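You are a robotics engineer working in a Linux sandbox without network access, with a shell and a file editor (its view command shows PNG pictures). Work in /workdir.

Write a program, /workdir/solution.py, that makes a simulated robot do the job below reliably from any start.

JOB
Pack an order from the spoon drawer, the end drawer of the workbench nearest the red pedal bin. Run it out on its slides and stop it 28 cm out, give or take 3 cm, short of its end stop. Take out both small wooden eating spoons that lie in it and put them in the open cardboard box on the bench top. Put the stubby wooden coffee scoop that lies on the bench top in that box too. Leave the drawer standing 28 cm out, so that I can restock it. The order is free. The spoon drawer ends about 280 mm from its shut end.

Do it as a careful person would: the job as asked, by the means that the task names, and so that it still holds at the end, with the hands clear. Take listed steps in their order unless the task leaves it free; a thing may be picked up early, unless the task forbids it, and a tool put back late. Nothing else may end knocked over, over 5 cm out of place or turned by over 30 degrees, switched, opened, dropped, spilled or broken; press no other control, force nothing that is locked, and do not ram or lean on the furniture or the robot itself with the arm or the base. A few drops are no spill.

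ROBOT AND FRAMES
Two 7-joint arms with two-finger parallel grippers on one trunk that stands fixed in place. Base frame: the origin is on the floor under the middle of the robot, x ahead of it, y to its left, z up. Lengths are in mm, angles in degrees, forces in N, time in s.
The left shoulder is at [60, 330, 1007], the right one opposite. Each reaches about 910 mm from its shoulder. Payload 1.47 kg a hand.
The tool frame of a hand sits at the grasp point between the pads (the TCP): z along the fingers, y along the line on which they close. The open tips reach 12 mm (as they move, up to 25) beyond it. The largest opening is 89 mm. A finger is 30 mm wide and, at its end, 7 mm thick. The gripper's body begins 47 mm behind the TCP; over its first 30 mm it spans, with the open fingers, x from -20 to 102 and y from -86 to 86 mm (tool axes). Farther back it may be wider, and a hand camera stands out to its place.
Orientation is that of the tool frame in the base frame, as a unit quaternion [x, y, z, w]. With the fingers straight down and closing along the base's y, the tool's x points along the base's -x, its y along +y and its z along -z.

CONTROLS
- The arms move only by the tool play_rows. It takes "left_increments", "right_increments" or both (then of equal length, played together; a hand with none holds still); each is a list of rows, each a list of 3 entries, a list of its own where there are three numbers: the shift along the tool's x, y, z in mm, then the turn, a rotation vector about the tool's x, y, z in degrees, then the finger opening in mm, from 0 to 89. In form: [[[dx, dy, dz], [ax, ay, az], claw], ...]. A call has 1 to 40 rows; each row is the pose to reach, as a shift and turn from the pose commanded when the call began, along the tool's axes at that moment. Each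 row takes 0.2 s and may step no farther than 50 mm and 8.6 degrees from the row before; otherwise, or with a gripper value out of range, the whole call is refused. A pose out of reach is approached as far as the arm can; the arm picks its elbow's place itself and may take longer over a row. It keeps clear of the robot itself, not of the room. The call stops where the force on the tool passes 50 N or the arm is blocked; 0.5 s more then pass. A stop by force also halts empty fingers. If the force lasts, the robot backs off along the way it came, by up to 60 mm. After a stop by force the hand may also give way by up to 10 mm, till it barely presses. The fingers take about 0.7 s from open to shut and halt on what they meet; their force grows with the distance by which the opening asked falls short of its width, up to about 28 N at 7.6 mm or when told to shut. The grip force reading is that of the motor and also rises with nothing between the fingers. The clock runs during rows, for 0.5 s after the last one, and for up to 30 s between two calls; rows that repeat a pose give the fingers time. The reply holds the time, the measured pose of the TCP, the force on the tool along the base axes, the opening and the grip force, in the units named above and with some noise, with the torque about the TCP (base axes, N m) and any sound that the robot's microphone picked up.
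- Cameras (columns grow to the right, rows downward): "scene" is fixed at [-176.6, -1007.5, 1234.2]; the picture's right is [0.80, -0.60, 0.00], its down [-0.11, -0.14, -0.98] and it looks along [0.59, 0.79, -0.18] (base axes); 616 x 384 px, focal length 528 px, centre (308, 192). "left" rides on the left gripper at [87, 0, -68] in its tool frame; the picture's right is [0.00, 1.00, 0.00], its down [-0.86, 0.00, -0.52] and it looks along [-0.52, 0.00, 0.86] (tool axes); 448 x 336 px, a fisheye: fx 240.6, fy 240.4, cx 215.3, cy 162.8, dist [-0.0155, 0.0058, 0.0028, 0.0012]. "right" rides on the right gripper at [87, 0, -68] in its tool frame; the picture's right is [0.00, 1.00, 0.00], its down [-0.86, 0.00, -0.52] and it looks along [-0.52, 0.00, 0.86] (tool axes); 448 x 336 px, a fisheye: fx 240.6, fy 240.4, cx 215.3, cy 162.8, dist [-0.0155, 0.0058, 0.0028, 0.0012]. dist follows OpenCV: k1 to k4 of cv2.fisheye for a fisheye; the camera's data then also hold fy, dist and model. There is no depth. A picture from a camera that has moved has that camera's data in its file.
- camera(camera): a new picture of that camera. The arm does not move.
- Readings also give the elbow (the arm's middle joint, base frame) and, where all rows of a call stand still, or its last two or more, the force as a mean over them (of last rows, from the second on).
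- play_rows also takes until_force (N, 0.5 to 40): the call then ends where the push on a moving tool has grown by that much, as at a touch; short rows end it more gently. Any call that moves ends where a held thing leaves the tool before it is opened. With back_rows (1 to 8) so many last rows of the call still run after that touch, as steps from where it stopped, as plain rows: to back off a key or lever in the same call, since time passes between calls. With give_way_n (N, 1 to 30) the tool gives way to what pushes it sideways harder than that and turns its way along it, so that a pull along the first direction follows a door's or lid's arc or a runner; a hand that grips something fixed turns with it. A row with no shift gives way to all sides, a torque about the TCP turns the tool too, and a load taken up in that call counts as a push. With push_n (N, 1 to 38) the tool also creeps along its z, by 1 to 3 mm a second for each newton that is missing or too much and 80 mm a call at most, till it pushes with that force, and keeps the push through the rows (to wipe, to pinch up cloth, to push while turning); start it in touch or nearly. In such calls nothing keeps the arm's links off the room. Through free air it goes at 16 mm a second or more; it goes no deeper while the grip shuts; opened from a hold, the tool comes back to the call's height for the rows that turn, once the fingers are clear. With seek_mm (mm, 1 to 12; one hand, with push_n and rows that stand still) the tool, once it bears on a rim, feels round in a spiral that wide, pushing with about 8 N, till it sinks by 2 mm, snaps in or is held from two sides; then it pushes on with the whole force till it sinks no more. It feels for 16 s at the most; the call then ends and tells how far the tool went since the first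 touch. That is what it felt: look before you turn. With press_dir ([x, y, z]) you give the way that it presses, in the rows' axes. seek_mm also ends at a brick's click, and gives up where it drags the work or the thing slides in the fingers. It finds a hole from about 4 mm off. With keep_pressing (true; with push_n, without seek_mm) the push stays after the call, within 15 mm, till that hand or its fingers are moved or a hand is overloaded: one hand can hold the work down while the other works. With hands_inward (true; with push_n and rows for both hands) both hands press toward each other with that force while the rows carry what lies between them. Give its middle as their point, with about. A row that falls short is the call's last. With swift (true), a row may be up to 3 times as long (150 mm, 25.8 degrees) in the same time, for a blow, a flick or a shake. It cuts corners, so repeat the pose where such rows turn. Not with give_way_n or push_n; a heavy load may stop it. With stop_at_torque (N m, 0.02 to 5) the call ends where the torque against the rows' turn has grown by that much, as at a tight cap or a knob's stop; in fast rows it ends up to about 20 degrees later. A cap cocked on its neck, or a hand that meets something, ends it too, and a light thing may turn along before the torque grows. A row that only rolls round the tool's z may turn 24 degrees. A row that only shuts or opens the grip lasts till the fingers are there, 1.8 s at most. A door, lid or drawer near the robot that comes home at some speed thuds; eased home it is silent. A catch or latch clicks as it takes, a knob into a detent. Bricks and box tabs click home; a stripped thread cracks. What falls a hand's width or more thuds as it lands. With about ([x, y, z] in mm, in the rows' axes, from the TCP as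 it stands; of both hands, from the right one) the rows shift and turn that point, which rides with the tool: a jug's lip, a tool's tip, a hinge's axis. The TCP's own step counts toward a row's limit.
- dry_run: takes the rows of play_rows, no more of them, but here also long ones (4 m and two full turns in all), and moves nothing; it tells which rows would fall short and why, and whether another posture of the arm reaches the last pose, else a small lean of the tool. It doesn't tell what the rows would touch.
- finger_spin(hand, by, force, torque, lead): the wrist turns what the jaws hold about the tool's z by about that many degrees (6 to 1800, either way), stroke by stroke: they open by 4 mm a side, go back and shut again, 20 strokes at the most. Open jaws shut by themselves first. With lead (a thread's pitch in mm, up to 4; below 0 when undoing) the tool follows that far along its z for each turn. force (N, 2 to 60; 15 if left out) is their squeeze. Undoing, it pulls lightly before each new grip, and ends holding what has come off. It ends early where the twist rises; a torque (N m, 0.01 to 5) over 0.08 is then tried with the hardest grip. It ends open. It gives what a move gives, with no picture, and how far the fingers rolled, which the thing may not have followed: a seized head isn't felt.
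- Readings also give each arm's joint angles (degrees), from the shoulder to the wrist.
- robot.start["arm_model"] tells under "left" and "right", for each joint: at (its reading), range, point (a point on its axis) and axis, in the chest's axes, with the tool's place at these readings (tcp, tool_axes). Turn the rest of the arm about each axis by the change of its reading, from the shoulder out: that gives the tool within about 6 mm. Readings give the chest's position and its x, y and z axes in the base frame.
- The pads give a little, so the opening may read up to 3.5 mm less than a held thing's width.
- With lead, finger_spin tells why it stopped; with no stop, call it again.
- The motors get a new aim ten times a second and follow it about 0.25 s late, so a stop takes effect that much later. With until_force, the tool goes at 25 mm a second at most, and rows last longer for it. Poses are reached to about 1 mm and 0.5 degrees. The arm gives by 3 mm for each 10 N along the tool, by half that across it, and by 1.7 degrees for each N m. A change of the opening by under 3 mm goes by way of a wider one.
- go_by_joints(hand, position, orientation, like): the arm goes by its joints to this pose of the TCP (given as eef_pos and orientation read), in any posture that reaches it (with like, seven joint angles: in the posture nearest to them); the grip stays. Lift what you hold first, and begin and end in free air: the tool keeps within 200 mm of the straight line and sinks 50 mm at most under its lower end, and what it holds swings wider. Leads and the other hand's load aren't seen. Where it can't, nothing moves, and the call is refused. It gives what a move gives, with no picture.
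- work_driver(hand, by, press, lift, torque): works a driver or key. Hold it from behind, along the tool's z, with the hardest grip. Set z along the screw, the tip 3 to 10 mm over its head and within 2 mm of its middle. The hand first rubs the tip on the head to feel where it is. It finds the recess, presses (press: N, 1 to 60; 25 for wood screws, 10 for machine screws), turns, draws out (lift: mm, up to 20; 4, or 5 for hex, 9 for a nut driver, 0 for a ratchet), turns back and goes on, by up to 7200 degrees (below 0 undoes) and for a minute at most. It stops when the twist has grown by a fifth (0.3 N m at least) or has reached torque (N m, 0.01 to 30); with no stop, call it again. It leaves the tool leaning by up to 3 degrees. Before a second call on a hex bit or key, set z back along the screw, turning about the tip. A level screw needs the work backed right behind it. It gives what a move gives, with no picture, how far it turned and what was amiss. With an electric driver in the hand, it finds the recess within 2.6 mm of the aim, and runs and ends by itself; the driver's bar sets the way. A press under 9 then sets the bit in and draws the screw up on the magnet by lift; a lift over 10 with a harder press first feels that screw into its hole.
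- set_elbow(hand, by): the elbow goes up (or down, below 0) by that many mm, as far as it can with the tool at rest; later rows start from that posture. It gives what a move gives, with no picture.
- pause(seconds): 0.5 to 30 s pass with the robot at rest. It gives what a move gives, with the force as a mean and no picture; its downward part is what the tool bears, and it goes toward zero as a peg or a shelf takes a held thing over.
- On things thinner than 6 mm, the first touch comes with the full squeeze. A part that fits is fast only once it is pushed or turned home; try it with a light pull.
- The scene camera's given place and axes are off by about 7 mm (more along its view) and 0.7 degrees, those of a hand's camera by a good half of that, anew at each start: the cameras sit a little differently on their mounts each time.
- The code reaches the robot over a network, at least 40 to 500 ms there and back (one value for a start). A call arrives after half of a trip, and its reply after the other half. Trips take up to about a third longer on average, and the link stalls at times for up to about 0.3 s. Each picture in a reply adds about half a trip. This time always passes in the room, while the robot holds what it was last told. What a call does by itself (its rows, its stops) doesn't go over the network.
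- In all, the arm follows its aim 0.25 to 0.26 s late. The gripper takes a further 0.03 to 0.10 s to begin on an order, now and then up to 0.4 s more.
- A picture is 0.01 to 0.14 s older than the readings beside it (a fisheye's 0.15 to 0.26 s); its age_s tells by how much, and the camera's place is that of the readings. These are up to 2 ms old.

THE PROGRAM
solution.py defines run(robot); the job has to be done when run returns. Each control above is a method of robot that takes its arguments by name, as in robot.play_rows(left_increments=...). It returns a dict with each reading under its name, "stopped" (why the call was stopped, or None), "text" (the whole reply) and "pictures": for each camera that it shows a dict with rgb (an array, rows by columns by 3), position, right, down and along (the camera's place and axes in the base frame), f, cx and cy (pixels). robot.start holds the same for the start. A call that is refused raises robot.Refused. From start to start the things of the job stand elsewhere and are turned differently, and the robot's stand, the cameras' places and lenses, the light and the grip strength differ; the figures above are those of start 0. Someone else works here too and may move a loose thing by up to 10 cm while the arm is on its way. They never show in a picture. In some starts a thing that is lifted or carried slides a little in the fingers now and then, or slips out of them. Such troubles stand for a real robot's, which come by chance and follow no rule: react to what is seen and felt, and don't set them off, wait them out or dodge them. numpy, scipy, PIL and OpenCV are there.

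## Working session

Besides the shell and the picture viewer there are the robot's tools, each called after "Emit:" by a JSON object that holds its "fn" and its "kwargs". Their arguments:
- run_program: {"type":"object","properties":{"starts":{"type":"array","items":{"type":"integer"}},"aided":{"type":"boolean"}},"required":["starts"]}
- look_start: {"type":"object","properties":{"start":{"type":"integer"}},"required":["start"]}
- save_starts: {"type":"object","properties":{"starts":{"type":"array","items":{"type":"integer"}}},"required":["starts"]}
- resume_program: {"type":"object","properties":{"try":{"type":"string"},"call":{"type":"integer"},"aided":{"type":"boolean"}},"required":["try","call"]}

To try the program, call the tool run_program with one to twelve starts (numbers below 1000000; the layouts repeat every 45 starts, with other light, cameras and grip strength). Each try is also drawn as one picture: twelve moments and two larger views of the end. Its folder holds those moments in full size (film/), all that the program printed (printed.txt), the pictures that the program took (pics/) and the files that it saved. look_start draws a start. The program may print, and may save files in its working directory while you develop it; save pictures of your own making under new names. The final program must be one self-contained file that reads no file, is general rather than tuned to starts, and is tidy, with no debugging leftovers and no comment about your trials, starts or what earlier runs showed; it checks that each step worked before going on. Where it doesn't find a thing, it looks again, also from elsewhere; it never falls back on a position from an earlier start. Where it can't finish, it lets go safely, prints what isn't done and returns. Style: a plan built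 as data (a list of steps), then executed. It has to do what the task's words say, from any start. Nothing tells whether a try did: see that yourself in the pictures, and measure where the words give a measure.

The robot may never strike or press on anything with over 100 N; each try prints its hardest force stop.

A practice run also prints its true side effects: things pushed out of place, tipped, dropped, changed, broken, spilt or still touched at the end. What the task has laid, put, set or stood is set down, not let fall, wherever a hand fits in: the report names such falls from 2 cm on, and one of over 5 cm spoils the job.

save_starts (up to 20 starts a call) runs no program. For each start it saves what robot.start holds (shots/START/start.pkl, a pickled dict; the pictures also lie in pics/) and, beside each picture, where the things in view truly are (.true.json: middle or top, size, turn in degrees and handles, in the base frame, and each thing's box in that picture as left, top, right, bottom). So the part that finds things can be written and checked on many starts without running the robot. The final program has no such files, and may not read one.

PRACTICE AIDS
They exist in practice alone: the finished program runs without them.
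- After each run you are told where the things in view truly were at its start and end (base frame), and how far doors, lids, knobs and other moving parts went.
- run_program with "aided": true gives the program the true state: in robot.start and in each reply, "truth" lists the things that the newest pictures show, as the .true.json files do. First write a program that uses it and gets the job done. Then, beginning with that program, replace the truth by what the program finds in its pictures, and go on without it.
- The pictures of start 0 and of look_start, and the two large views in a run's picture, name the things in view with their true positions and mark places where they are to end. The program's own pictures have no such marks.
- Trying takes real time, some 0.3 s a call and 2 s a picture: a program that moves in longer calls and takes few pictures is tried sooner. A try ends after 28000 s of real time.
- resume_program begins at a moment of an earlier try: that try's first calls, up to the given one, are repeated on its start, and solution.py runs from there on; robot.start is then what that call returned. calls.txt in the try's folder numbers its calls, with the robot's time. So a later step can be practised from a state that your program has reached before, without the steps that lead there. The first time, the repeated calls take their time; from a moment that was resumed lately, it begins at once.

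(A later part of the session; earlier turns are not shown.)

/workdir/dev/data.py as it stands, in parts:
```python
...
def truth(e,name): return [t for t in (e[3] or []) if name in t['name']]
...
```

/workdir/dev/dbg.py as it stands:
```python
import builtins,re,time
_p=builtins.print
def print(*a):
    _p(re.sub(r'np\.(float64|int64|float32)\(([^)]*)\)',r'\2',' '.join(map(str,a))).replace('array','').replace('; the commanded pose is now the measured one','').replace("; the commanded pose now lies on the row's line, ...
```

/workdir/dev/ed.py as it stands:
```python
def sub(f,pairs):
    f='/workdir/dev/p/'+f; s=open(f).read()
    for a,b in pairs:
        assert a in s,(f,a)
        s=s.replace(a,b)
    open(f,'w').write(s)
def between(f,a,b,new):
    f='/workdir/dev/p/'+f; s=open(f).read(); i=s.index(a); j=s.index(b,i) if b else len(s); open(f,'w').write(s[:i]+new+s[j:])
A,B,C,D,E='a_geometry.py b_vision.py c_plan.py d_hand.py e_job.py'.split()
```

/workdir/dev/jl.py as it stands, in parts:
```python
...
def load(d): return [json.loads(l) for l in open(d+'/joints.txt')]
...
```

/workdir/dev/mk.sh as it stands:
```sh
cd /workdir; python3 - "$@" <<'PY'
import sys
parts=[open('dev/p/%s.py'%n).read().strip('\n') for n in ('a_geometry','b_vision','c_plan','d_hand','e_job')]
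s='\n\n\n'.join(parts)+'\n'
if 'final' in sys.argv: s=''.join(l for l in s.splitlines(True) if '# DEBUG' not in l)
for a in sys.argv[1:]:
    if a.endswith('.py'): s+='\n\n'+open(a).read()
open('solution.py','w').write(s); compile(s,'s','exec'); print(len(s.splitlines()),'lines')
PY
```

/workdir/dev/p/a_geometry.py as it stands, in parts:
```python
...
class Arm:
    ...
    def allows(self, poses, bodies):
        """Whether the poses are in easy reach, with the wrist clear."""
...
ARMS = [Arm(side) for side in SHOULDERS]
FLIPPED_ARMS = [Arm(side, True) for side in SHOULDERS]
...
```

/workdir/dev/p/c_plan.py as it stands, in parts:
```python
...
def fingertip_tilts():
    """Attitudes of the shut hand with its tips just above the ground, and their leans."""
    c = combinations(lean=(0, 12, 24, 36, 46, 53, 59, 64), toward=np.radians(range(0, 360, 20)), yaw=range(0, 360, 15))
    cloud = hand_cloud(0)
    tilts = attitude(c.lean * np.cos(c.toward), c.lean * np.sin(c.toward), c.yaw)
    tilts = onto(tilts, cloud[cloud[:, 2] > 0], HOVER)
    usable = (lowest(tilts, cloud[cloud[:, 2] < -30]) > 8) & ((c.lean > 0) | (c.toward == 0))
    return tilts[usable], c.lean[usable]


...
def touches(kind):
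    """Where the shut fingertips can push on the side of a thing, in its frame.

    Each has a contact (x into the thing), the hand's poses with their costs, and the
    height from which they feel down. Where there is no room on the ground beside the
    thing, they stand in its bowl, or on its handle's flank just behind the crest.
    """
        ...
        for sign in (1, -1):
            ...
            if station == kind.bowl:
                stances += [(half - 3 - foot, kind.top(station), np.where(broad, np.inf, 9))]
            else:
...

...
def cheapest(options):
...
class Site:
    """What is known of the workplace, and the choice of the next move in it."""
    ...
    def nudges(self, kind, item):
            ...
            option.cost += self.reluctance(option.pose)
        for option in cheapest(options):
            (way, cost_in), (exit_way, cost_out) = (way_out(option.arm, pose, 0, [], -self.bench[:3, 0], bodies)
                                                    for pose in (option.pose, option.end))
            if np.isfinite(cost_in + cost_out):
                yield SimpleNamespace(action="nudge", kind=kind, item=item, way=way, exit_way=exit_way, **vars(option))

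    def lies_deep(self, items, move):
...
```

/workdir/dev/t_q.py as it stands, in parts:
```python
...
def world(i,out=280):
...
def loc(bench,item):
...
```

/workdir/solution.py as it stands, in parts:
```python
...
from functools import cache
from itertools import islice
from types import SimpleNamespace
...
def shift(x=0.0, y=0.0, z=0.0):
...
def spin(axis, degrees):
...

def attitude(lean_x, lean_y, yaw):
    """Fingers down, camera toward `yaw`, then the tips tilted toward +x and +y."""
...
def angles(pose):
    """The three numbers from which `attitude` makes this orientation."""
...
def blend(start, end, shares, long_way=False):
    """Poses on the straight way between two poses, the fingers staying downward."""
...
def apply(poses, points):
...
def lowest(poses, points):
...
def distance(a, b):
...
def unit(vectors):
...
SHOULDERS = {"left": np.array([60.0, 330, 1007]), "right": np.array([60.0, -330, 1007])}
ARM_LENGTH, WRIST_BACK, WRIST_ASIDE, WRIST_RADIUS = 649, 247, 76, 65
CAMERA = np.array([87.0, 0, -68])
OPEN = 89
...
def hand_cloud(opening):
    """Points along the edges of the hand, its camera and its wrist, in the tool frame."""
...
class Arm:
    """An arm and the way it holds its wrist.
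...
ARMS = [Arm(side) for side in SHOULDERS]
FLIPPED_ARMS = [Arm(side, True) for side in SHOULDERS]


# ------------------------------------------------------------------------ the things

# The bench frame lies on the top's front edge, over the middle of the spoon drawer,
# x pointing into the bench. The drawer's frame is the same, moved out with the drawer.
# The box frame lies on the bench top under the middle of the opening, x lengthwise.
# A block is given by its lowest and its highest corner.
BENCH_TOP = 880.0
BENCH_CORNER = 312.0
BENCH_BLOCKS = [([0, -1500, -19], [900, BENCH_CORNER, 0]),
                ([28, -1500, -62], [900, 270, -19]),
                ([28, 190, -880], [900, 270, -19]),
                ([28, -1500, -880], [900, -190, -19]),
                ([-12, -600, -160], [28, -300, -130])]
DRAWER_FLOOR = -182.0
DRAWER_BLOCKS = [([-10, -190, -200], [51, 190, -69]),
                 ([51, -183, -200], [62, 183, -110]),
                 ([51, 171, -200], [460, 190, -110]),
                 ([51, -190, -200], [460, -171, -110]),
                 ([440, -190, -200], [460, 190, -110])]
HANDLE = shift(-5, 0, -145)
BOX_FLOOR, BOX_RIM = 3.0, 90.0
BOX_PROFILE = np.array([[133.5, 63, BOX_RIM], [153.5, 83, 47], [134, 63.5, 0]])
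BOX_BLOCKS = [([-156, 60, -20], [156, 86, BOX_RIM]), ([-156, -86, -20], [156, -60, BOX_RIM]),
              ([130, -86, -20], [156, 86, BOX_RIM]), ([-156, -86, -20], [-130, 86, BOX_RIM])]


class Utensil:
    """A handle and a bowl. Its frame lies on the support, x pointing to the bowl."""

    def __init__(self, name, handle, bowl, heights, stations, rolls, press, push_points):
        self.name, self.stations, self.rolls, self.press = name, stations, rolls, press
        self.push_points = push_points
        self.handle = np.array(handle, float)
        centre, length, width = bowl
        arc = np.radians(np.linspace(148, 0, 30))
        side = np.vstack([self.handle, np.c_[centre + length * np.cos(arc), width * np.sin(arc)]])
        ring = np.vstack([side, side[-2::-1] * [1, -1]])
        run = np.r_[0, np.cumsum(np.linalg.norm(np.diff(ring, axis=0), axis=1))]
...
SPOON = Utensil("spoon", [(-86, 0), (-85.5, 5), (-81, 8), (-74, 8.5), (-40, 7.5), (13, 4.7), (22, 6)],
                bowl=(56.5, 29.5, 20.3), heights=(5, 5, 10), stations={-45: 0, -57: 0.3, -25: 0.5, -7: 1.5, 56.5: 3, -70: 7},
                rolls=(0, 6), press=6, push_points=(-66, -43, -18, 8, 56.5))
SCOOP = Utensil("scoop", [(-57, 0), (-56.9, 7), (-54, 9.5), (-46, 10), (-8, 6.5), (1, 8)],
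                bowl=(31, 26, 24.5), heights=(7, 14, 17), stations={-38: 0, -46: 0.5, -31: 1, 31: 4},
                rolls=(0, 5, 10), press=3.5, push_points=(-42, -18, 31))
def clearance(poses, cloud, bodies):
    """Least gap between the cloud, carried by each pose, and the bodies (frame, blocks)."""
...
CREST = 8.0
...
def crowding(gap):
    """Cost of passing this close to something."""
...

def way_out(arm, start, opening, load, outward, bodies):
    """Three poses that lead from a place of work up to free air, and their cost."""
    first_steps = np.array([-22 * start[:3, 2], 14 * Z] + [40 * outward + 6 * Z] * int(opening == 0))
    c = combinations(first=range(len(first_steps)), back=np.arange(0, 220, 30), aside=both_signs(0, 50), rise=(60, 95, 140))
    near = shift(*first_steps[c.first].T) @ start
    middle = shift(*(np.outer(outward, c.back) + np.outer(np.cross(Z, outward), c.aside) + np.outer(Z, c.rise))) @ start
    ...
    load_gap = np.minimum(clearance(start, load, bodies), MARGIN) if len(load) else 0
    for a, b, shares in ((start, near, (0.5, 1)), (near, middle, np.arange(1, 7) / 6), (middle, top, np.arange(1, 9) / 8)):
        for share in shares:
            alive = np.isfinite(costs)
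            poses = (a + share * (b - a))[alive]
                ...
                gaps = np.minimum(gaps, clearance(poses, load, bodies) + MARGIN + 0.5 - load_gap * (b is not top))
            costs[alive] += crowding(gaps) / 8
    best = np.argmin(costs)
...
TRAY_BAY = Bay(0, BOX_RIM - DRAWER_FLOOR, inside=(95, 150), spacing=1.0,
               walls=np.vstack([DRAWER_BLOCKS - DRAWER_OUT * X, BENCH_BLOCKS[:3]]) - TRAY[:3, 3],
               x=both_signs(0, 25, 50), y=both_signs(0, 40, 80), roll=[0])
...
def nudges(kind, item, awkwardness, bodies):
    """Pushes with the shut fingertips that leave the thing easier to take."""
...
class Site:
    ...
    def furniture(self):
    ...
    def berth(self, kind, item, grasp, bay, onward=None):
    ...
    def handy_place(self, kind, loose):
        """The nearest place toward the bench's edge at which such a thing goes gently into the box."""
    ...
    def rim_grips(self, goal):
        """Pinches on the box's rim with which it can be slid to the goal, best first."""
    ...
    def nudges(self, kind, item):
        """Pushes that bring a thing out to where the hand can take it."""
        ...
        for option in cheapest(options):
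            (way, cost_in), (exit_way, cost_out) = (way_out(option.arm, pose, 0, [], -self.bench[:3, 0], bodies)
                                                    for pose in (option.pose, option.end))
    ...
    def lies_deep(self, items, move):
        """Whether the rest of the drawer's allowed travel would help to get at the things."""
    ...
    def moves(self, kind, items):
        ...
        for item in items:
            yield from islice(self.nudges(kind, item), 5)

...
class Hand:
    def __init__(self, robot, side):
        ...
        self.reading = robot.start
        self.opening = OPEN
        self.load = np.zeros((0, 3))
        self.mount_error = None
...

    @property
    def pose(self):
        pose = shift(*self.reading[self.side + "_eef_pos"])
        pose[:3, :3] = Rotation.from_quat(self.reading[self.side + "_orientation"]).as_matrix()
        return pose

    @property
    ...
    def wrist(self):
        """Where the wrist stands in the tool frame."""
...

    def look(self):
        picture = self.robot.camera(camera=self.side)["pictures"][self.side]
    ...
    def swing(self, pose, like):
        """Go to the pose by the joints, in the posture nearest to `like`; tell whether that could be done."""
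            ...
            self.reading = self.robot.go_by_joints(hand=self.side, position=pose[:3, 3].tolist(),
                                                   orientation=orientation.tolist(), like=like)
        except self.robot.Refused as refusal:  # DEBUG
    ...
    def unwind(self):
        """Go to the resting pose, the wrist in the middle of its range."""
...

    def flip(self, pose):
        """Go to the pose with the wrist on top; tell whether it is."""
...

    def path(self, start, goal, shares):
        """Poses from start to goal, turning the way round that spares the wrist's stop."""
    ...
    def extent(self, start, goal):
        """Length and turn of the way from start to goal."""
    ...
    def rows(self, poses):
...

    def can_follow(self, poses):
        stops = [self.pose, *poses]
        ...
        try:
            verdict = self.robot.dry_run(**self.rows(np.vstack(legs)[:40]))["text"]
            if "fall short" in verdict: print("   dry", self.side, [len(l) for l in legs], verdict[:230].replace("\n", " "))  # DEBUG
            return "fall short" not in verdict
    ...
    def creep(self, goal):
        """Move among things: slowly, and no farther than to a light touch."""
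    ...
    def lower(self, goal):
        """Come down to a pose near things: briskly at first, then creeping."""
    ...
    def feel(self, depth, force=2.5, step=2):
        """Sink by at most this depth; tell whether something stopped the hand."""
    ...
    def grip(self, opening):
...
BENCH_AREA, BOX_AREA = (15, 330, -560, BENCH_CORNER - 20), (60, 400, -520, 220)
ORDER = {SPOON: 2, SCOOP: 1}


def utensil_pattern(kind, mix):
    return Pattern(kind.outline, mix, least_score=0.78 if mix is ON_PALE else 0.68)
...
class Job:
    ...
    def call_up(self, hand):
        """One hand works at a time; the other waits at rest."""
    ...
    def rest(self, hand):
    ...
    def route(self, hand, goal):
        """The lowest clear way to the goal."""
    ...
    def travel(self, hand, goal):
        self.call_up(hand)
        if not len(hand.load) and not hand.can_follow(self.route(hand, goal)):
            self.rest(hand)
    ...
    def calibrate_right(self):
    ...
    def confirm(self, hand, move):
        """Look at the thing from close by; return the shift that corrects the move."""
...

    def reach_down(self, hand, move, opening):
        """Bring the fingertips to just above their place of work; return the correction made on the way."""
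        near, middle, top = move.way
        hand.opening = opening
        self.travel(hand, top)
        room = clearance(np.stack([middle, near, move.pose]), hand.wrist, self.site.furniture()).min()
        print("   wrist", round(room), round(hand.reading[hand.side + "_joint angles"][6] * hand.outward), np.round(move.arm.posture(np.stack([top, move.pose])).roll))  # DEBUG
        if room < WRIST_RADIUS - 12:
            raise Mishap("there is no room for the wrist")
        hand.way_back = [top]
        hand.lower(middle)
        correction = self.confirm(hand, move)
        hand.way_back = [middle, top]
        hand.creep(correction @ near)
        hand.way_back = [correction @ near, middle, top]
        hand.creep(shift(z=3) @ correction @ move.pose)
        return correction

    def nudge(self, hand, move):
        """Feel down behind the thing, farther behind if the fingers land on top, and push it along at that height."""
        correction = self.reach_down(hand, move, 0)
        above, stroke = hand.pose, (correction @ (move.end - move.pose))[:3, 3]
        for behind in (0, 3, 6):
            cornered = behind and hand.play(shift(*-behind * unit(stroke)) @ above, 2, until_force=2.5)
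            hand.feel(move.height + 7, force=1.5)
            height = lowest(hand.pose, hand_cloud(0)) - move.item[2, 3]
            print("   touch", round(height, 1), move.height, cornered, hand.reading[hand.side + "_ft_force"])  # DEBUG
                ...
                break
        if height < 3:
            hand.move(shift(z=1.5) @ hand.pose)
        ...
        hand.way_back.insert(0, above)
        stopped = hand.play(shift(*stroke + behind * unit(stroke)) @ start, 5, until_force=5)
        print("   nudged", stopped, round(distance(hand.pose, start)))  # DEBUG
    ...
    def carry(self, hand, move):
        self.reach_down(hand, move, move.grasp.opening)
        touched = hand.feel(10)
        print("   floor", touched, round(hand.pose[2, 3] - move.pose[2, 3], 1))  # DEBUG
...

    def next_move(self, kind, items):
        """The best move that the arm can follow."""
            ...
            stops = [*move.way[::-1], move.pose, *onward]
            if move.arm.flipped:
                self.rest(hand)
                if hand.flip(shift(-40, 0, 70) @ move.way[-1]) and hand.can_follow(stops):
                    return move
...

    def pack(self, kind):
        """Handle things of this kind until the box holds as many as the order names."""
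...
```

```bash
cd /workdir; cat > /tmp/e.py <<'EOF'
exec(open('/workdir/dev/ed.py').read())
sub(A,[('from itertools import islice','from itertools import accumulate, islice'),
('''FLIPPED_ARMS = [Arm(side, True) for side in SHOULDERS]

''','''FLIPPED_ARMS = [Arm(side, True) for side in SHOULDERS]


class Linkage:
    """The joints of an arm, which follows a path by turning them as little as it can."""

    def __init__(self, model, chest):
        self.axes, self.points = unit(np.array(model["axis"])), np.array(model["point"])
        self.zero, self.ranges = np.array(model["at"]), np.array(model["range"])
        self.chest, self.tool = chest, frame_of(model["tcp"], model["tool_axes"])

    def shape(self, joints):
        """The tool's pose, a point on each joint's axis, and these axes."""
        turns = shift(*self.points.T) @ spin(self.axes, joints - self.zero) @ shift(*-self.points.T)
        links = np.array(list(accumulate([self.chest, *turns], np.matmul)))
        points, ends = np.moveaxis(apply(links[:-1], np.stack([self.points, self.points + self.axes], 1)), 1, 0)
        return links[-1] @ self.tool, points, ends - points

    def follow(self, joints, poses):
        """The joint angles at each of a row of poses that lie close together."""
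        for goal in poses:
            for _ in range(2):
                tool, points, axes = self.shape(joints)
                rates = np.c_[np.cross(axes, tool[:3, 3] - points), 300 * axes]
                miss = np.r_[(goal - tool)[:3, 3], 300 * Rotation.from_matrix(goal[:3, :3] @ tool[:3, :3].T).as_rotvec()]
                joints = joints + np.degrees(rates @ np.linalg.solve(rates.T @ rates + 100 * np.eye(6), miss))
            yield joints

    def reach(self, pose, like):
        """Joint angles for the pose, the first six near to `like`."""
        seed = max((np.r_[like, roll] for roll in range(-165, 166, 15)), key=lambda joints: self.shape(joints)[0][:3, 0] @ pose[:3, 0])
        return list(self.follow(seed, blend(self.shape(seed)[0], pose, np.linspace(0, 1, 20))))[-1]

    def passes(self, joints, poses, bodies):
        """Whether wrist and forearm stay clear, and no joint meets its stop down in the drawer."""
        course = np.array(list(self.follow(joints, poses)))
        elbows, wrists = np.moveaxis([self.shape(joints)[1][3:5] for joints in course], 1, 0)
        forearms = np.linspace(wrists, elbows, 5)
        room = clearance(shift(*np.moveaxis(forearms, -1, 0)), [[0, 0, 0]], bodies).min()
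        play = np.minimum(course - self.ranges[:, 0], self.ranges[:, 1] - course)[poses[:, 2, 3] < BENCH_TOP]
        if room < WRIST_RADIUS + 5 or (play < 5).any(): print("   forecast", round(room), np.round(course[poses[:, 2, 3].argmin()]))  # DEBUG
        return room > WRIST_RADIUS + 5 and (play > 5).all()

'''),
('WRIST_RADIUS = 649, 247, 76, 65','WRIST_RADIUS = 649, 247, 76, 61'),
('''def attitude(lean_x''','''def frame_of(origin, axes):
    pose = shift(*origin)
    pose[:3, :3] = np.transpose(axes)
    return pose


def attitude(lean_x'''),
])
between(D,'    @property\n    def wrist(self):','    def look(self):','''    @property
    def joints(self):
        return np.array(self.reading[self.side + "_joint angles"])

''')
between(D,'    def flip(self, pose):','    def path(','')
between(D,'    def can_follow(self, poses):','        try:','''    def trace(self, stops, step, turn):
        """Poses along the way through the stops, at most so many mm and degrees apart."""
        counts = [int(max(np.divide(self.extent(a, b), (step, turn)))) + 1 for a, b in zip(stops, stops[1:])]
        return np.vstack([self.path(a, b, np.arange(1, n + 1) / n) for a, b, n in zip(stops, stops[1:], counts)])

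    def can_follow(self, stops, bodies):
        stops = [self.pose, *stops]
        if not self.linkage.passes(self.joints, self.trace(stops, 25, 8), bodies):
            return False
''')
sub(D,[('self.rows(np.vstack(legs)[:40])','self.rows(self.trace(stops, np.inf, 45)[:40])'),
('[len(l) for l in legs], ',''),
('''        pose = shift(*self.reading[self.side + "_eef_pos"])
        pose[:3, :3] = Rotation.from_quat(self.reading[self.side + "_orientation"]).as_matrix()
        return pose
''','''        axes = Rotation.from_quat(self.reading[self.side + "_orientation"]).as_matrix().T
        return frame_of(self.reading[self.side + "_eef_pos"], axes)
'''),
('''        self.opening = OPEN
        self.load''','''        self.linkage = Linkage(robot.start["arm_model"][side], frame_of(robot.start["chest position"], robot.start["chest axes"]))
        self.opening = OPEN
        self.load'''),
('like=like)','like=np.float64(like).tolist())'),
])
between(E,'    def next_move(self, kind, items):','    def pack(self, kind):','''    def get_ready(self, hand, stops):
        """Bring the arm into a posture from which it can follow the stops; tell whether there is one."""
        bodies, above = self.site.furniture(), shift(-40, 0, 70) @ stops[0]

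        def ready():
            return hand.can_follow(self.route(hand, stops[0]) + stops[1:], bodies)

        self.call_up(hand)
        if ready():
            return True
        self.rest(hand)
        if ready():
            return True
        for like in POSTURES:
            joints = hand.linkage.reach(above, like)
            if hand.linkage.passes(joints, hand.trace([above, *stops], 25, 8), bodies):
                self.rest(hand)
                print("   swing", np.round(joints))  # DEBUG
                if hand.swing(above, joints) and ready():
                    return True
        return False

    def next_move(self, kind, items):
        """The best move that the arm can follow."""
        for move in self.site.moves(kind, items):
            hand = self.hands[move.arm.side]
            if hand.mount_error is None:
                self.calibrate_right()
            onward = [*move.way, move.berth.entry, move.berth.pose] if move.action == "carry" else [move.end, *move.exit_way]
            if self.get_ready(hand, [*move.way[::-1], move.pose, *onward]):
                return move
            print("   cannot follow", move.arm, move.action, np.round(angles(move.pose)))  # DEBUG
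        return None

''')
between(E,'    def reach_down(self','        if height < 3:','''    def reach_down(self, hand, move, opening):
        """Bring the fingertips near to their place of work; return the correction made on the way."""
        near, middle, top = move.way
        hand.opening = opening
        self.travel(hand, top)
        hand.way_back = [top]
        hand.lower(middle)
        correction = self.confirm(hand, move)
        hand.way_back = [middle, top]
        hand.creep(correction @ near)
        hand.way_back = [correction @ near, middle, top]
        return correction

    def nudge(self, hand, move):
        """Feel down behind the thing, farther behind if the fingers land on top, and push it along at that height."""
        correction = self.reach_down(hand, move, 0)
        above, end = shift(z=3) @ correction @ move.pose, correction @ move.end
        behind = shift(*2 * Z + 3 * unit((above - end)[:3, 3] * [1, 1, 0]))
        hand.play(above, 20, until_force=3)
        for tries_left in (2, 1, 0):
            hand.feel(CREST + 8, force=1.5)
            height = lowest(hand.pose, hand_cloud(0)) - move.item[2, 3]
            print("   touch", round(height, 1), move.height, hand.reading[hand.side + "_ft_force"])  # DEBUG
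            if height < CREST or not tries_left or hand.play(behind @ hand.pose, 2, until_force=2.5):
                break
''')
sub(E,[('shift(*stroke + behind * unit(stroke)) @ start, 5','shift(z=start[2, 3] - end[2, 3]) @ end, 5'),
('''        self.reach_down(hand, move, move.grasp.opening)
''','''        correction = self.reach_down(hand, move, move.grasp.opening)
        hand.creep(shift(z=3) @ correction @ move.pose)
'''),
('''                if move.arm.flipped:
                    self.rest(self.worker)
''',''),
('not hand.can_follow(self.route(hand, goal)):','not hand.can_follow(self.route(hand, goal), self.site.furniture()):'),
('''            self.call_up(hand)
            if hand.can_follow([*self.route(hand, above), grip.pose, grip.end]):''','''            if self.get_ready(hand, [above, grip.pose, grip.end]):'''),
('ORDER = {SPOON: 2, SCOOP: 1}\n','''ORDER = {SPOON: 2, SCOOP: 1}
POSTURES = [[0, 0, 30, 110, 0, 60], [-75, -30, 95, 105, 0, 45],
            [-90, -45, 90, 85, -135, -40], [-50, -20, 60, 105, -110, -30], [20, 0, 0, 100, 135, -40]]
'''),
])
sub(C,[('def way_out(arm, start, opening, load, outward, bodies):','def way_out(arm, start, opening, load, outward, bodies, skim=False):'),
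('[40 * outward + 6 * Z] * int(opening == 0))','[40 * outward + 6 * Z] * skim)'),
('    """Three poses that lead from a place of work up to free air, and their cost."""','''    """Three poses that lead from a place of work up to free air, and their cost.

    Fingers that stand higher than the thing may skim outward over it first.
    """'''),
('''    for a, b, shares in ((start, near, (0.5, 1)), (near, middle, np.arange(1, 7) / 6), (middle, top, np.arange(1, 9) / 8)):
        for share in shares:
''','''    for a, b, count in ((start, near, 2), (near, middle, 18), (middle, top, 12)):
        for share in np.arange(1, count + 1) / count:
'''),
('costs[alive] += crowding(gaps) / 8','costs[alive] += crowding(gaps) / max(count, 8)'),
('way_out(option.arm, pose, 0, [], -self.bench[:3, 0], bodies)','way_out(option.arm, pose, 0, [], -self.bench[:3, 0], bodies, option.height > 0)'),
('islice(self.nudges(kind, item), 5)','islice(self.nudges(kind, item), 8)'),
])
EOF
python3 /tmp/e.py; sh dev/mk.sh dev/dbg.py; cat > dev/t_f.py <<'EOF'
import sys,time,pickle
src=open('/workdir/solution.py').read(); exec(src)
T=pickle.load(open('/workdir/dev/truth.pkl','rb')); st=pickle.load(open('/workdir/shots/0/start.pkl','rb'))
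exec('def world'+open('/workdir/dev/t_q.py').read().split("def world")[1].split('if __name__')[0])
class R:
    start=st; Refused=KeyError
    def dry_run(s,**k): return {'text':''}
    def go_by_joints(s,hand,position,orientation,like):
        r=dict(st); r[hand+'_eef_pos']=position; r[hand+'_orientation']=orientation
        r[hand+'_joint angles']=[-30,-26,-1,93,0,112,-31] if position[2]==1250 else like; return r
ids=range(int(sys.argv[1]),45,2) if sys.argv[1].isdigit() else eval(sys.argv[1])
if len(sys.argv)<3: _q=print; print=lambda *a: None
else: _q=print
for i in ids:
    bench,drawer,box,spoons,scoop=world(i); job=Job(R()); S=job.site; S.bench=bench; S.box=box; S.out=280; t0=time.time(); txt='%d '%i
    for h in job.hands.values(): h.mount_error=np.zeros(6); h.unwind()
    job.rest=lambda h: h.unwind()
    for kind,items in ((SPOON,spoons),(SCOOP,[scoop])):
        for k in range(12):
            if not items: break
            S.in_drawer=[(kind,p) for p in items if p[2,3]<800]
            g=S.handy_place(kind,[(SCOOP,scoop)]*(kind is SPOON))
            if distance(g,S.box)>1: txt+=' BOX%.0f/%d'%(distance(g,S.box),len(S.rim_grips(g))); S.box=box=g
            for h in job.hands.values(): h.unwind()
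            m=job.next_move(kind,items)
            if S.lies_deep(items,m): S.out=302; items=[shift(-22)@p for p in items]; txt+=' PULL'; continue
            if m is None: txt+=' STUCK'+str([loc(bench,p) for p in items]); break
            h=job.hands[m.arm.side]; who=m.arm.side[0]+'^'*m.arm.flipped+'*'*int(distance(h.pose,h.rest)>1)
            items=[p for p in items if p is not m.item]
            if m.action=='nudge': items.append(m.outcome); txt+=' nudge-%s%.0f/%d'%(who,np.hypot(*angles(m.pose)[:2]),m.height)
            elif m.bay is TRAY_BAY: items.append(m.berth.lying); S.regrasps+=1; txt+=' stage-%s s%.0f'%(who,m.grasp.station)
            else: S.regrasps=0; S.packed.append((kind,np.linalg.inv(box)@m.berth.lying)); txt+=' %s s%.0f c%.0f f%.0f |'%(who,m.grasp.station,m.cost,m.berth.fall)
        else: txt+=' LOOP'
    _q(txt,'t%.0f'%(time.time()-t0))
EOF
(python3 dev/t_f.py "[34,39,23,44]" > /tmp/r0.txt 2>&1 &) ; python3 dev/t_f.py "[35]" v;  python3 dev/t_f.py "[43,20,15]"; sleep 5; cat /tmp/r0.txt
```

```text
1603 lines
Traceback (most recent call last):
  File "/workdir/dev/t_f.py", line 25, in <module>
    m=job.next_move(kind,items)
  File "<string>", line 1486, in next_move
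  File "<string>", line 880, in moves
  File "<string>", line 866, in nudges
  File "<string>", line 866, in <genexpr>
  File "<string>", line 549, in way_out
TypeError: can't multiply sequence by non-int of type 'numpy.bool'Traceback (most recent call last):
  File "/workdir/dev/t_f.py", line 25, in <module>
    m=job.next_move(kind,items)
  File "<string>", line 1486, in next_move
  File "<string>", line 880, in moves
  File "<string>", line 866, in nudges
  File "<string>", line 866, in <genexpr>
  File "<string>", line 549, in way_out
TypeError: can't multiply sequence by non-int of type 'numpy.bool'
Traceback (most recent call last):
  File "/workdir/dev/t_f.py", line 25, in <module>
    m=job.next_move(kind,items)
  File "<string>", line 1486, in next_move
  File "<string>", line 880, in moves
  File "<string>", line 866, in nudges
  File "<string>", line 866, in <genexpr>
  File "<string>", line 549, in way_out
TypeError: can't multiply sequence by non-int of type 'numpy.bool'
```

```bash
cd /workdir; sed -i 's/6 \* Z\] \* skim)/6 * Z] * int(skim))/' dev/p/c_plan.py; sh dev/mk.sh dev/dbg.py; (python3 dev/t_f.py "[34,39,23,44]" > /tmp/r0.txt 2>&1 &) ; python3 dev/t_f.py "[35]" v | cut -c1-150 | tail -50;  python3 dev/t_f.py "[43,20,15]"; sleep 5; cat /tmp/r0.txt
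```

```text
1603 lines
 cannot follow Arm(side='left', flipped=True) nudge [ 51. -39. -72.]
 forecast 97 [ 21. 55. 1. 87. 151. 29. -197.]
 forecast 97 [ 21. 55. 1. 87. 151. 29. -197.]
 forecast 97 [ 22. 55. -1. 87. 151. 29. -195.]
 forecast 98 [ 15. 56. 8. 86. 152. 26. -203.]
 forecast 29 [-143. -77. 145. 84. -26. -54. 10.]
 forecast 33 [-138. -80. 137. 83. -25. -56. 18.]
 forecast 2 [ 14. 69. 3. 90. 332. -43. -387.]
 cannot follow Arm(side='left', flipped=True) nudge [ 51. -39. -72.]
 forecast 97 [ 22. 60. 4. 79. 143. 25. -193.]
 forecast 97 [ 22. 60. 4. 79. 143. 25. -193.]
 forecast 96 [ 23. 59. 3. 80. 143. 26. -192.]
 forecast 95 [ 17. 61. 12. 78. 143. 22. -199.]
 forecast 19 [-144. -80. 147. 73. -33. -50. 14.]
 forecast 26 [-140. -83. 138. 72. -30. -53. 21.]
 forecast 51 [ -17. 90. 62. 68. 191. 5. -303.]
 cannot follow Arm(side='right', flipped=True) nudge [47. 44. 78.]
 forecast 94 [ 38. 62. -13. 76. 157. 25. -186.]
 forecast 94 [ 38. 62. -13. 76. 157. 25. -186.]
 forecast -1 [ 0. 81. 44. 84. -1. -34. -85.]
 forecast 3 [ 5. 78. 34. 84. -6. -34. -69.]
 forecast 23 [-137. -80. 144. 76. -23. -45. 14.]
 forecast 32 [-133. -85. 133. 74. -22. -47. 25.]
 forecast 89 [ 18. 63. 14. 72. 161. 18. -214.]
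 cannot follow Arm(side='left', flipped=True) nudge [ 51. -39. -72.]
 forecast 97 [ 19. 58. 5. 83. 141. 28. -193.]
 forecast 97 [ 19. 58. 5. 83. 141. 28. -193.]
 forecast 96 [ 21. 57. 3. 84. 141. 28. -192.]
 forecast 95 [ 13. 59. 13. 82. 141. 24. -199.]
 forecast 24 [-145. -79. 145. 76. -34. -53. 13.]
 forecast 27 [-142. -82. 138. 75. -31. -56. 19.]
 forecast 3 [ 14. 72. 2. 82. 321. -41. -379.]
 cannot follow Arm(side='right', flipped=True) nudge [47. 44. 78.]
 forecast 97 [ 26. 57. -2. 84. 154. 27. -196.]
 forecast 97 [ 26. 57. -2. 84. 154. 27. -196.]
 forecast 97 [ 26. 57. -2. 84. 154. 27. -195.]
 forecast 97 [ 23. 57. 2. 84. 154. 26. -199.]
 forecast 19 [-140. -77. 145. 83. -25. -51. 11.]
 forecast 27 [-136. -81. 136. 82. -23. -53. 20.]
 forecast 68 [ -14. 76. 50. 77. 175. 14. -266.]
 cannot follow Arm(side='left', flipped=True) nudge [ 51. -39. -72.]
 forecast 100 [ 25. 57. -1. 83. 154. 27. -196.]
 forecast 100 [ 25. 57. -1. 83. 154. 27. -196.]
 forecast 100 [ 29. 57. -6. 84. 154. 28. -191.]
 forecast 100 [ 24. 57. 1. 83. 154. 26. -198.]
 forecast 24 [-138. -80. 140. 81. -24. -52. 16.]
 forecast 29 [-136. -82. 135. 81. -23. -53. 20.]
 forecast 3 [ 18. 70. 1. 87. 335. -42. -385.]
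 cannot follow Arm(side='left', flipped=True) nudge [ 51. -39. -72.]
35 PULL nudge-r53/9 r s-57 c7 f12 | STUCK['(66 20 93)'] l s-38 c9 f17 | t25
43 nudge-l36/9 r s-45 c3 f6 | PULL stage-l s56 r s-45 c4 f6 | l s-38 c4 f10 | t37
20 BOX35/18 stage-l s56 r s-57 c9 f16 | PULL nudge-r46/0 stage-l s-7 r s-45 c8 f14 | nudge-l36/0 l s-46 c9 f17 | t34
15 nudge-r36/0 stage-l s-45 r s-57 c3 f8 | nudge-r^53/0 stage-r s-7 r s-57 c5 f8 | stage-l s31 r s-38 c1 f5 | t33
34 BOX100/9 PULL nudge-l^*53/0 nudge-l36/0 stage-r s56 r s-57 c3 f8 | nudge-l36/0 r s-57 c6 f8 | l s-38 c6 f9 | t33
39 r s-57 c2 f8 | nudge-l46/9 r s-57 c6 f7 | l s-31 c7 f5 | t27
23 BOX35/14 nudge-l36/9 stage-l s-45 r s-57 c3 f8 | PULL nudge-l^53/0 nudge-l36/0 r s-57 c5 f8 | stage-l s-38 r s-38 c2 f8 | t40
44 BOX55/12 r s-57 c2 f8 | PULL nudge-l^53/0 r s-57 c7 f11 | r s-38 c5 f7 | t27
```

```bash
cd /workdir; cat > /tmp/t.py <<'EOF'
exec(open('/workdir/dev/t_q.py').read().split("if __name__")[0])
np.set_printoptions(suppress=True,linewidth=200)
bench,drawer,box,spoons,scoop=world(35,302); S=Site(); S.bench=bench; S.box=box; S.out=302
item=spoons[0]; print(loc(bench,item)); cloud=hand_cloud(0); bodies=S.furniture()
for t in touches(SPOON):
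    d=(item@t.contact)[:3,0]
    if d[0]>0: continue
    P=item@t.poses; g=clearance(P,cloud,bodies); ok=(g>=3)&np.isfinite(t.costs)
    A=np.array([angles(p) for p in P[ok]]).reshape(-1,3); o=np.argsort(-g[ok]+np.abs(A[:,1])/3)[:5]
    print(t.contact[0,3],t.height,np.round(t.costs.min()),ok.sum(),[(np.round(A[i]).astype(int).tolist(),round(g[ok][i]),''.join(str(int(a.allows(P[ok][i],bodies))) for a in ARMS+FLIPPED_ARMS)) for i in o])
EOF
python3 /tmp/t.py
```

```text
(66 20 93)
-66.0 0 0.0 0 []
-66.0 9.0 12.0 1 [([51, -39, -72], 4, '1110')]
-66.0 9.0 20.0 1 [([51, -39, -72], 4, '1110')]
-43.0 0 0.0 0 []
-43.0 9.0 12.0 2 [([51, -39, -72], 4, '0110'), ([47, 44, 78], 4, '0000')]
-43.0 9.0 20.0 2 [([51, -39, -72], 4, '0110'), ([47, 44, 78], 4, '0000')]
-18.0 0 0.0 0 []
-18.0 9.0 12.0 2 [([51, -39, -72], 4, '0110'), ([47, 44, 78], 4, '0000')]
-18.0 9.0 20.0 2 [([51, -39, -72], 4, '0110'), ([47, 44, 78], 5, '0001')]
8.0 0 0.0 0 []
8.0 9.0 12.0 2 [([51, -39, -72], 4, '0010'), ([47, 44, 78], 4, '1001')]
8.0 9.0 20.0 3 [([51, -15, 108], 3, '1110'), ([51, -39, -72], 5, '0010'), ([47, 44, 78], 5, '1001')]
56.5 0 0.0 0 []
56.5 14.0 9.0 1 [([47, 44, 78], 4, '1101')]
```

```bash
cd /workdir; cat > /tmp/e.py <<'EOF'
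exec(open('/workdir/dev/ed.py').read())
sub(C,[('(0, 12, 24, 36, 46, 53, 59, 64)','(0, 12, 24, 36, 42, 47, 53, 59)'),
('(half - 3 - foot, kind.top(station), np.where','(half - foot, kind.top(station) - 7, np.where'),
('option.height > 0)','option.height > CREST)'),
('''        for option in cheapest(options):
            (way,''','''        tried = set()
        for option in cheapest(options):
            style = (option.arm.side, *np.round(angles(option.pose) / 8))
            if style in tried:
                continue
            (way,'''),
('''            if np.isfinite(cost_in + cost_out):
''','''            if np.isfinite(cost_in + cost_out):
                tried.add(style)
'''),
])
EOF
python3 /tmp/e.py; python3 /tmp/t.py; sh dev/mk.sh dev/dbg.py; (python3 dev/t_f.py "[34,39,23,44]" > /tmp/r0.txt 2>&1 &) ; python3 dev/t_f.py "[35,26,19,21]"; sleep 5; cat /tmp/r0.txt
```

```text
(66 20 93)
-66.0 0 0.0 0 []
-66.0 9.0 12.0 0 []
-66.0 9.0 20.0 0 []
-43.0 0 0.0 0 []
-43.0 9.0 12.0 0 []
-43.0 9.0 20.0 0 []
-18.0 0 0.0 0 []
-18.0 9.0 12.0 0 []
-18.0 9.0 20.0 0 []
8.0 0 0.0 0 []
8.0 9.0 12.0 0 []
8.0 9.0 20.0 1 [([51, -15, 108], 3, '1110')]
56.5 0 0.0 0 []
56.5 7.0 9.0 5 [([53, 3, -117], 5, '0010'), ([53, 3, 123], 5, '0110'), ([54, 23, 63], 8, '0101'), ([49, 21, -102], 5, '1101'), ([56, -17, -57], 4, '0010')]
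1608 lines
35 PULL nudge-l^53/7 nudge-l47/9 r s-57 c7 f12 | nudge-l^53/0 stage-l s56 r s-45 c5 f6 | l s-38 c9 f17 | t32
26 r s-57 c2 f8 | nudge-l42/9 stage-r s-45 r s-57 c4 f6 | r s-38 c9 f8 | t28
19 BOX35/17 stage-l s-57 r s-45 c7 f14 | PULL nudge-r47/0 r s-57 c13 f16 | nudge-l42/0 stage-l s31 r s-46 c4 f9 | t38
21 BOX35/21 stage-l s-25 l s-57 c9 f16 | nudge-r^53/0 stage-r s56 l s-57 c11 f16 | l s31 c11 f15 | t21
34 BOX100/9 PULL nudge-l^*53/0 nudge-l36/0 stage-r s56 r s-57 c3 f8 | nudge-l36/0 r s-57 c6 f8 | l s-38 c6 f9 | t43
39 r s-57 c2 f8 | nudge-l^53/9 r s-57 c6 f7 | l s-31 c7 f5 | t27
23 BOX35/14 nudge-l36/9 stage-l s-45 r s-57 c3 f8 | PULL nudge-l^53/0 nudge-l36/0 r s-57 c5 f8 | stage-l s-38 r s-38 c2 f8 | t38
44 BOX55/12 r s-57 c2 f8 | PULL nudge-l^53/0 r s-57 c7 f11 | r s-38 c5 f7 | t14
```

```bash
cd /workdir; ls; wc -l dev/p/*.py; cat dev/mk.sh
```

```text
dev
pics
runs
shots
solution.py
start0
tab.py
  288 dev/p/a_geometry.py
  201 dev/p/b_vision.py
  394 dev/p/c_plan.py
  160 dev/p/d_hand.py
  555 dev/p/e_job.py
 1598 total
cd /workdir; python3 - "$@" <<'PY'
import sys
parts=[open('dev/p/%s.py'%n).read().strip('\n') for n in ('a_geometry','b_vision','c_plan','d_hand','e_job')]
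s='\n\n\n'.join(parts)+'\n'
if 'final' in sys.argv: s=''.join(l for l in s.splitlines(True) if '# DEBUG' not in l)
for a in sys.argv[1:]:
    if a.endswith('.py'): s+='\n\n'+open(a).read()
open('solution.py','w').write(s); compile(s,'s','exec'); print(len(s.splitlines()),'lines')
PY
```

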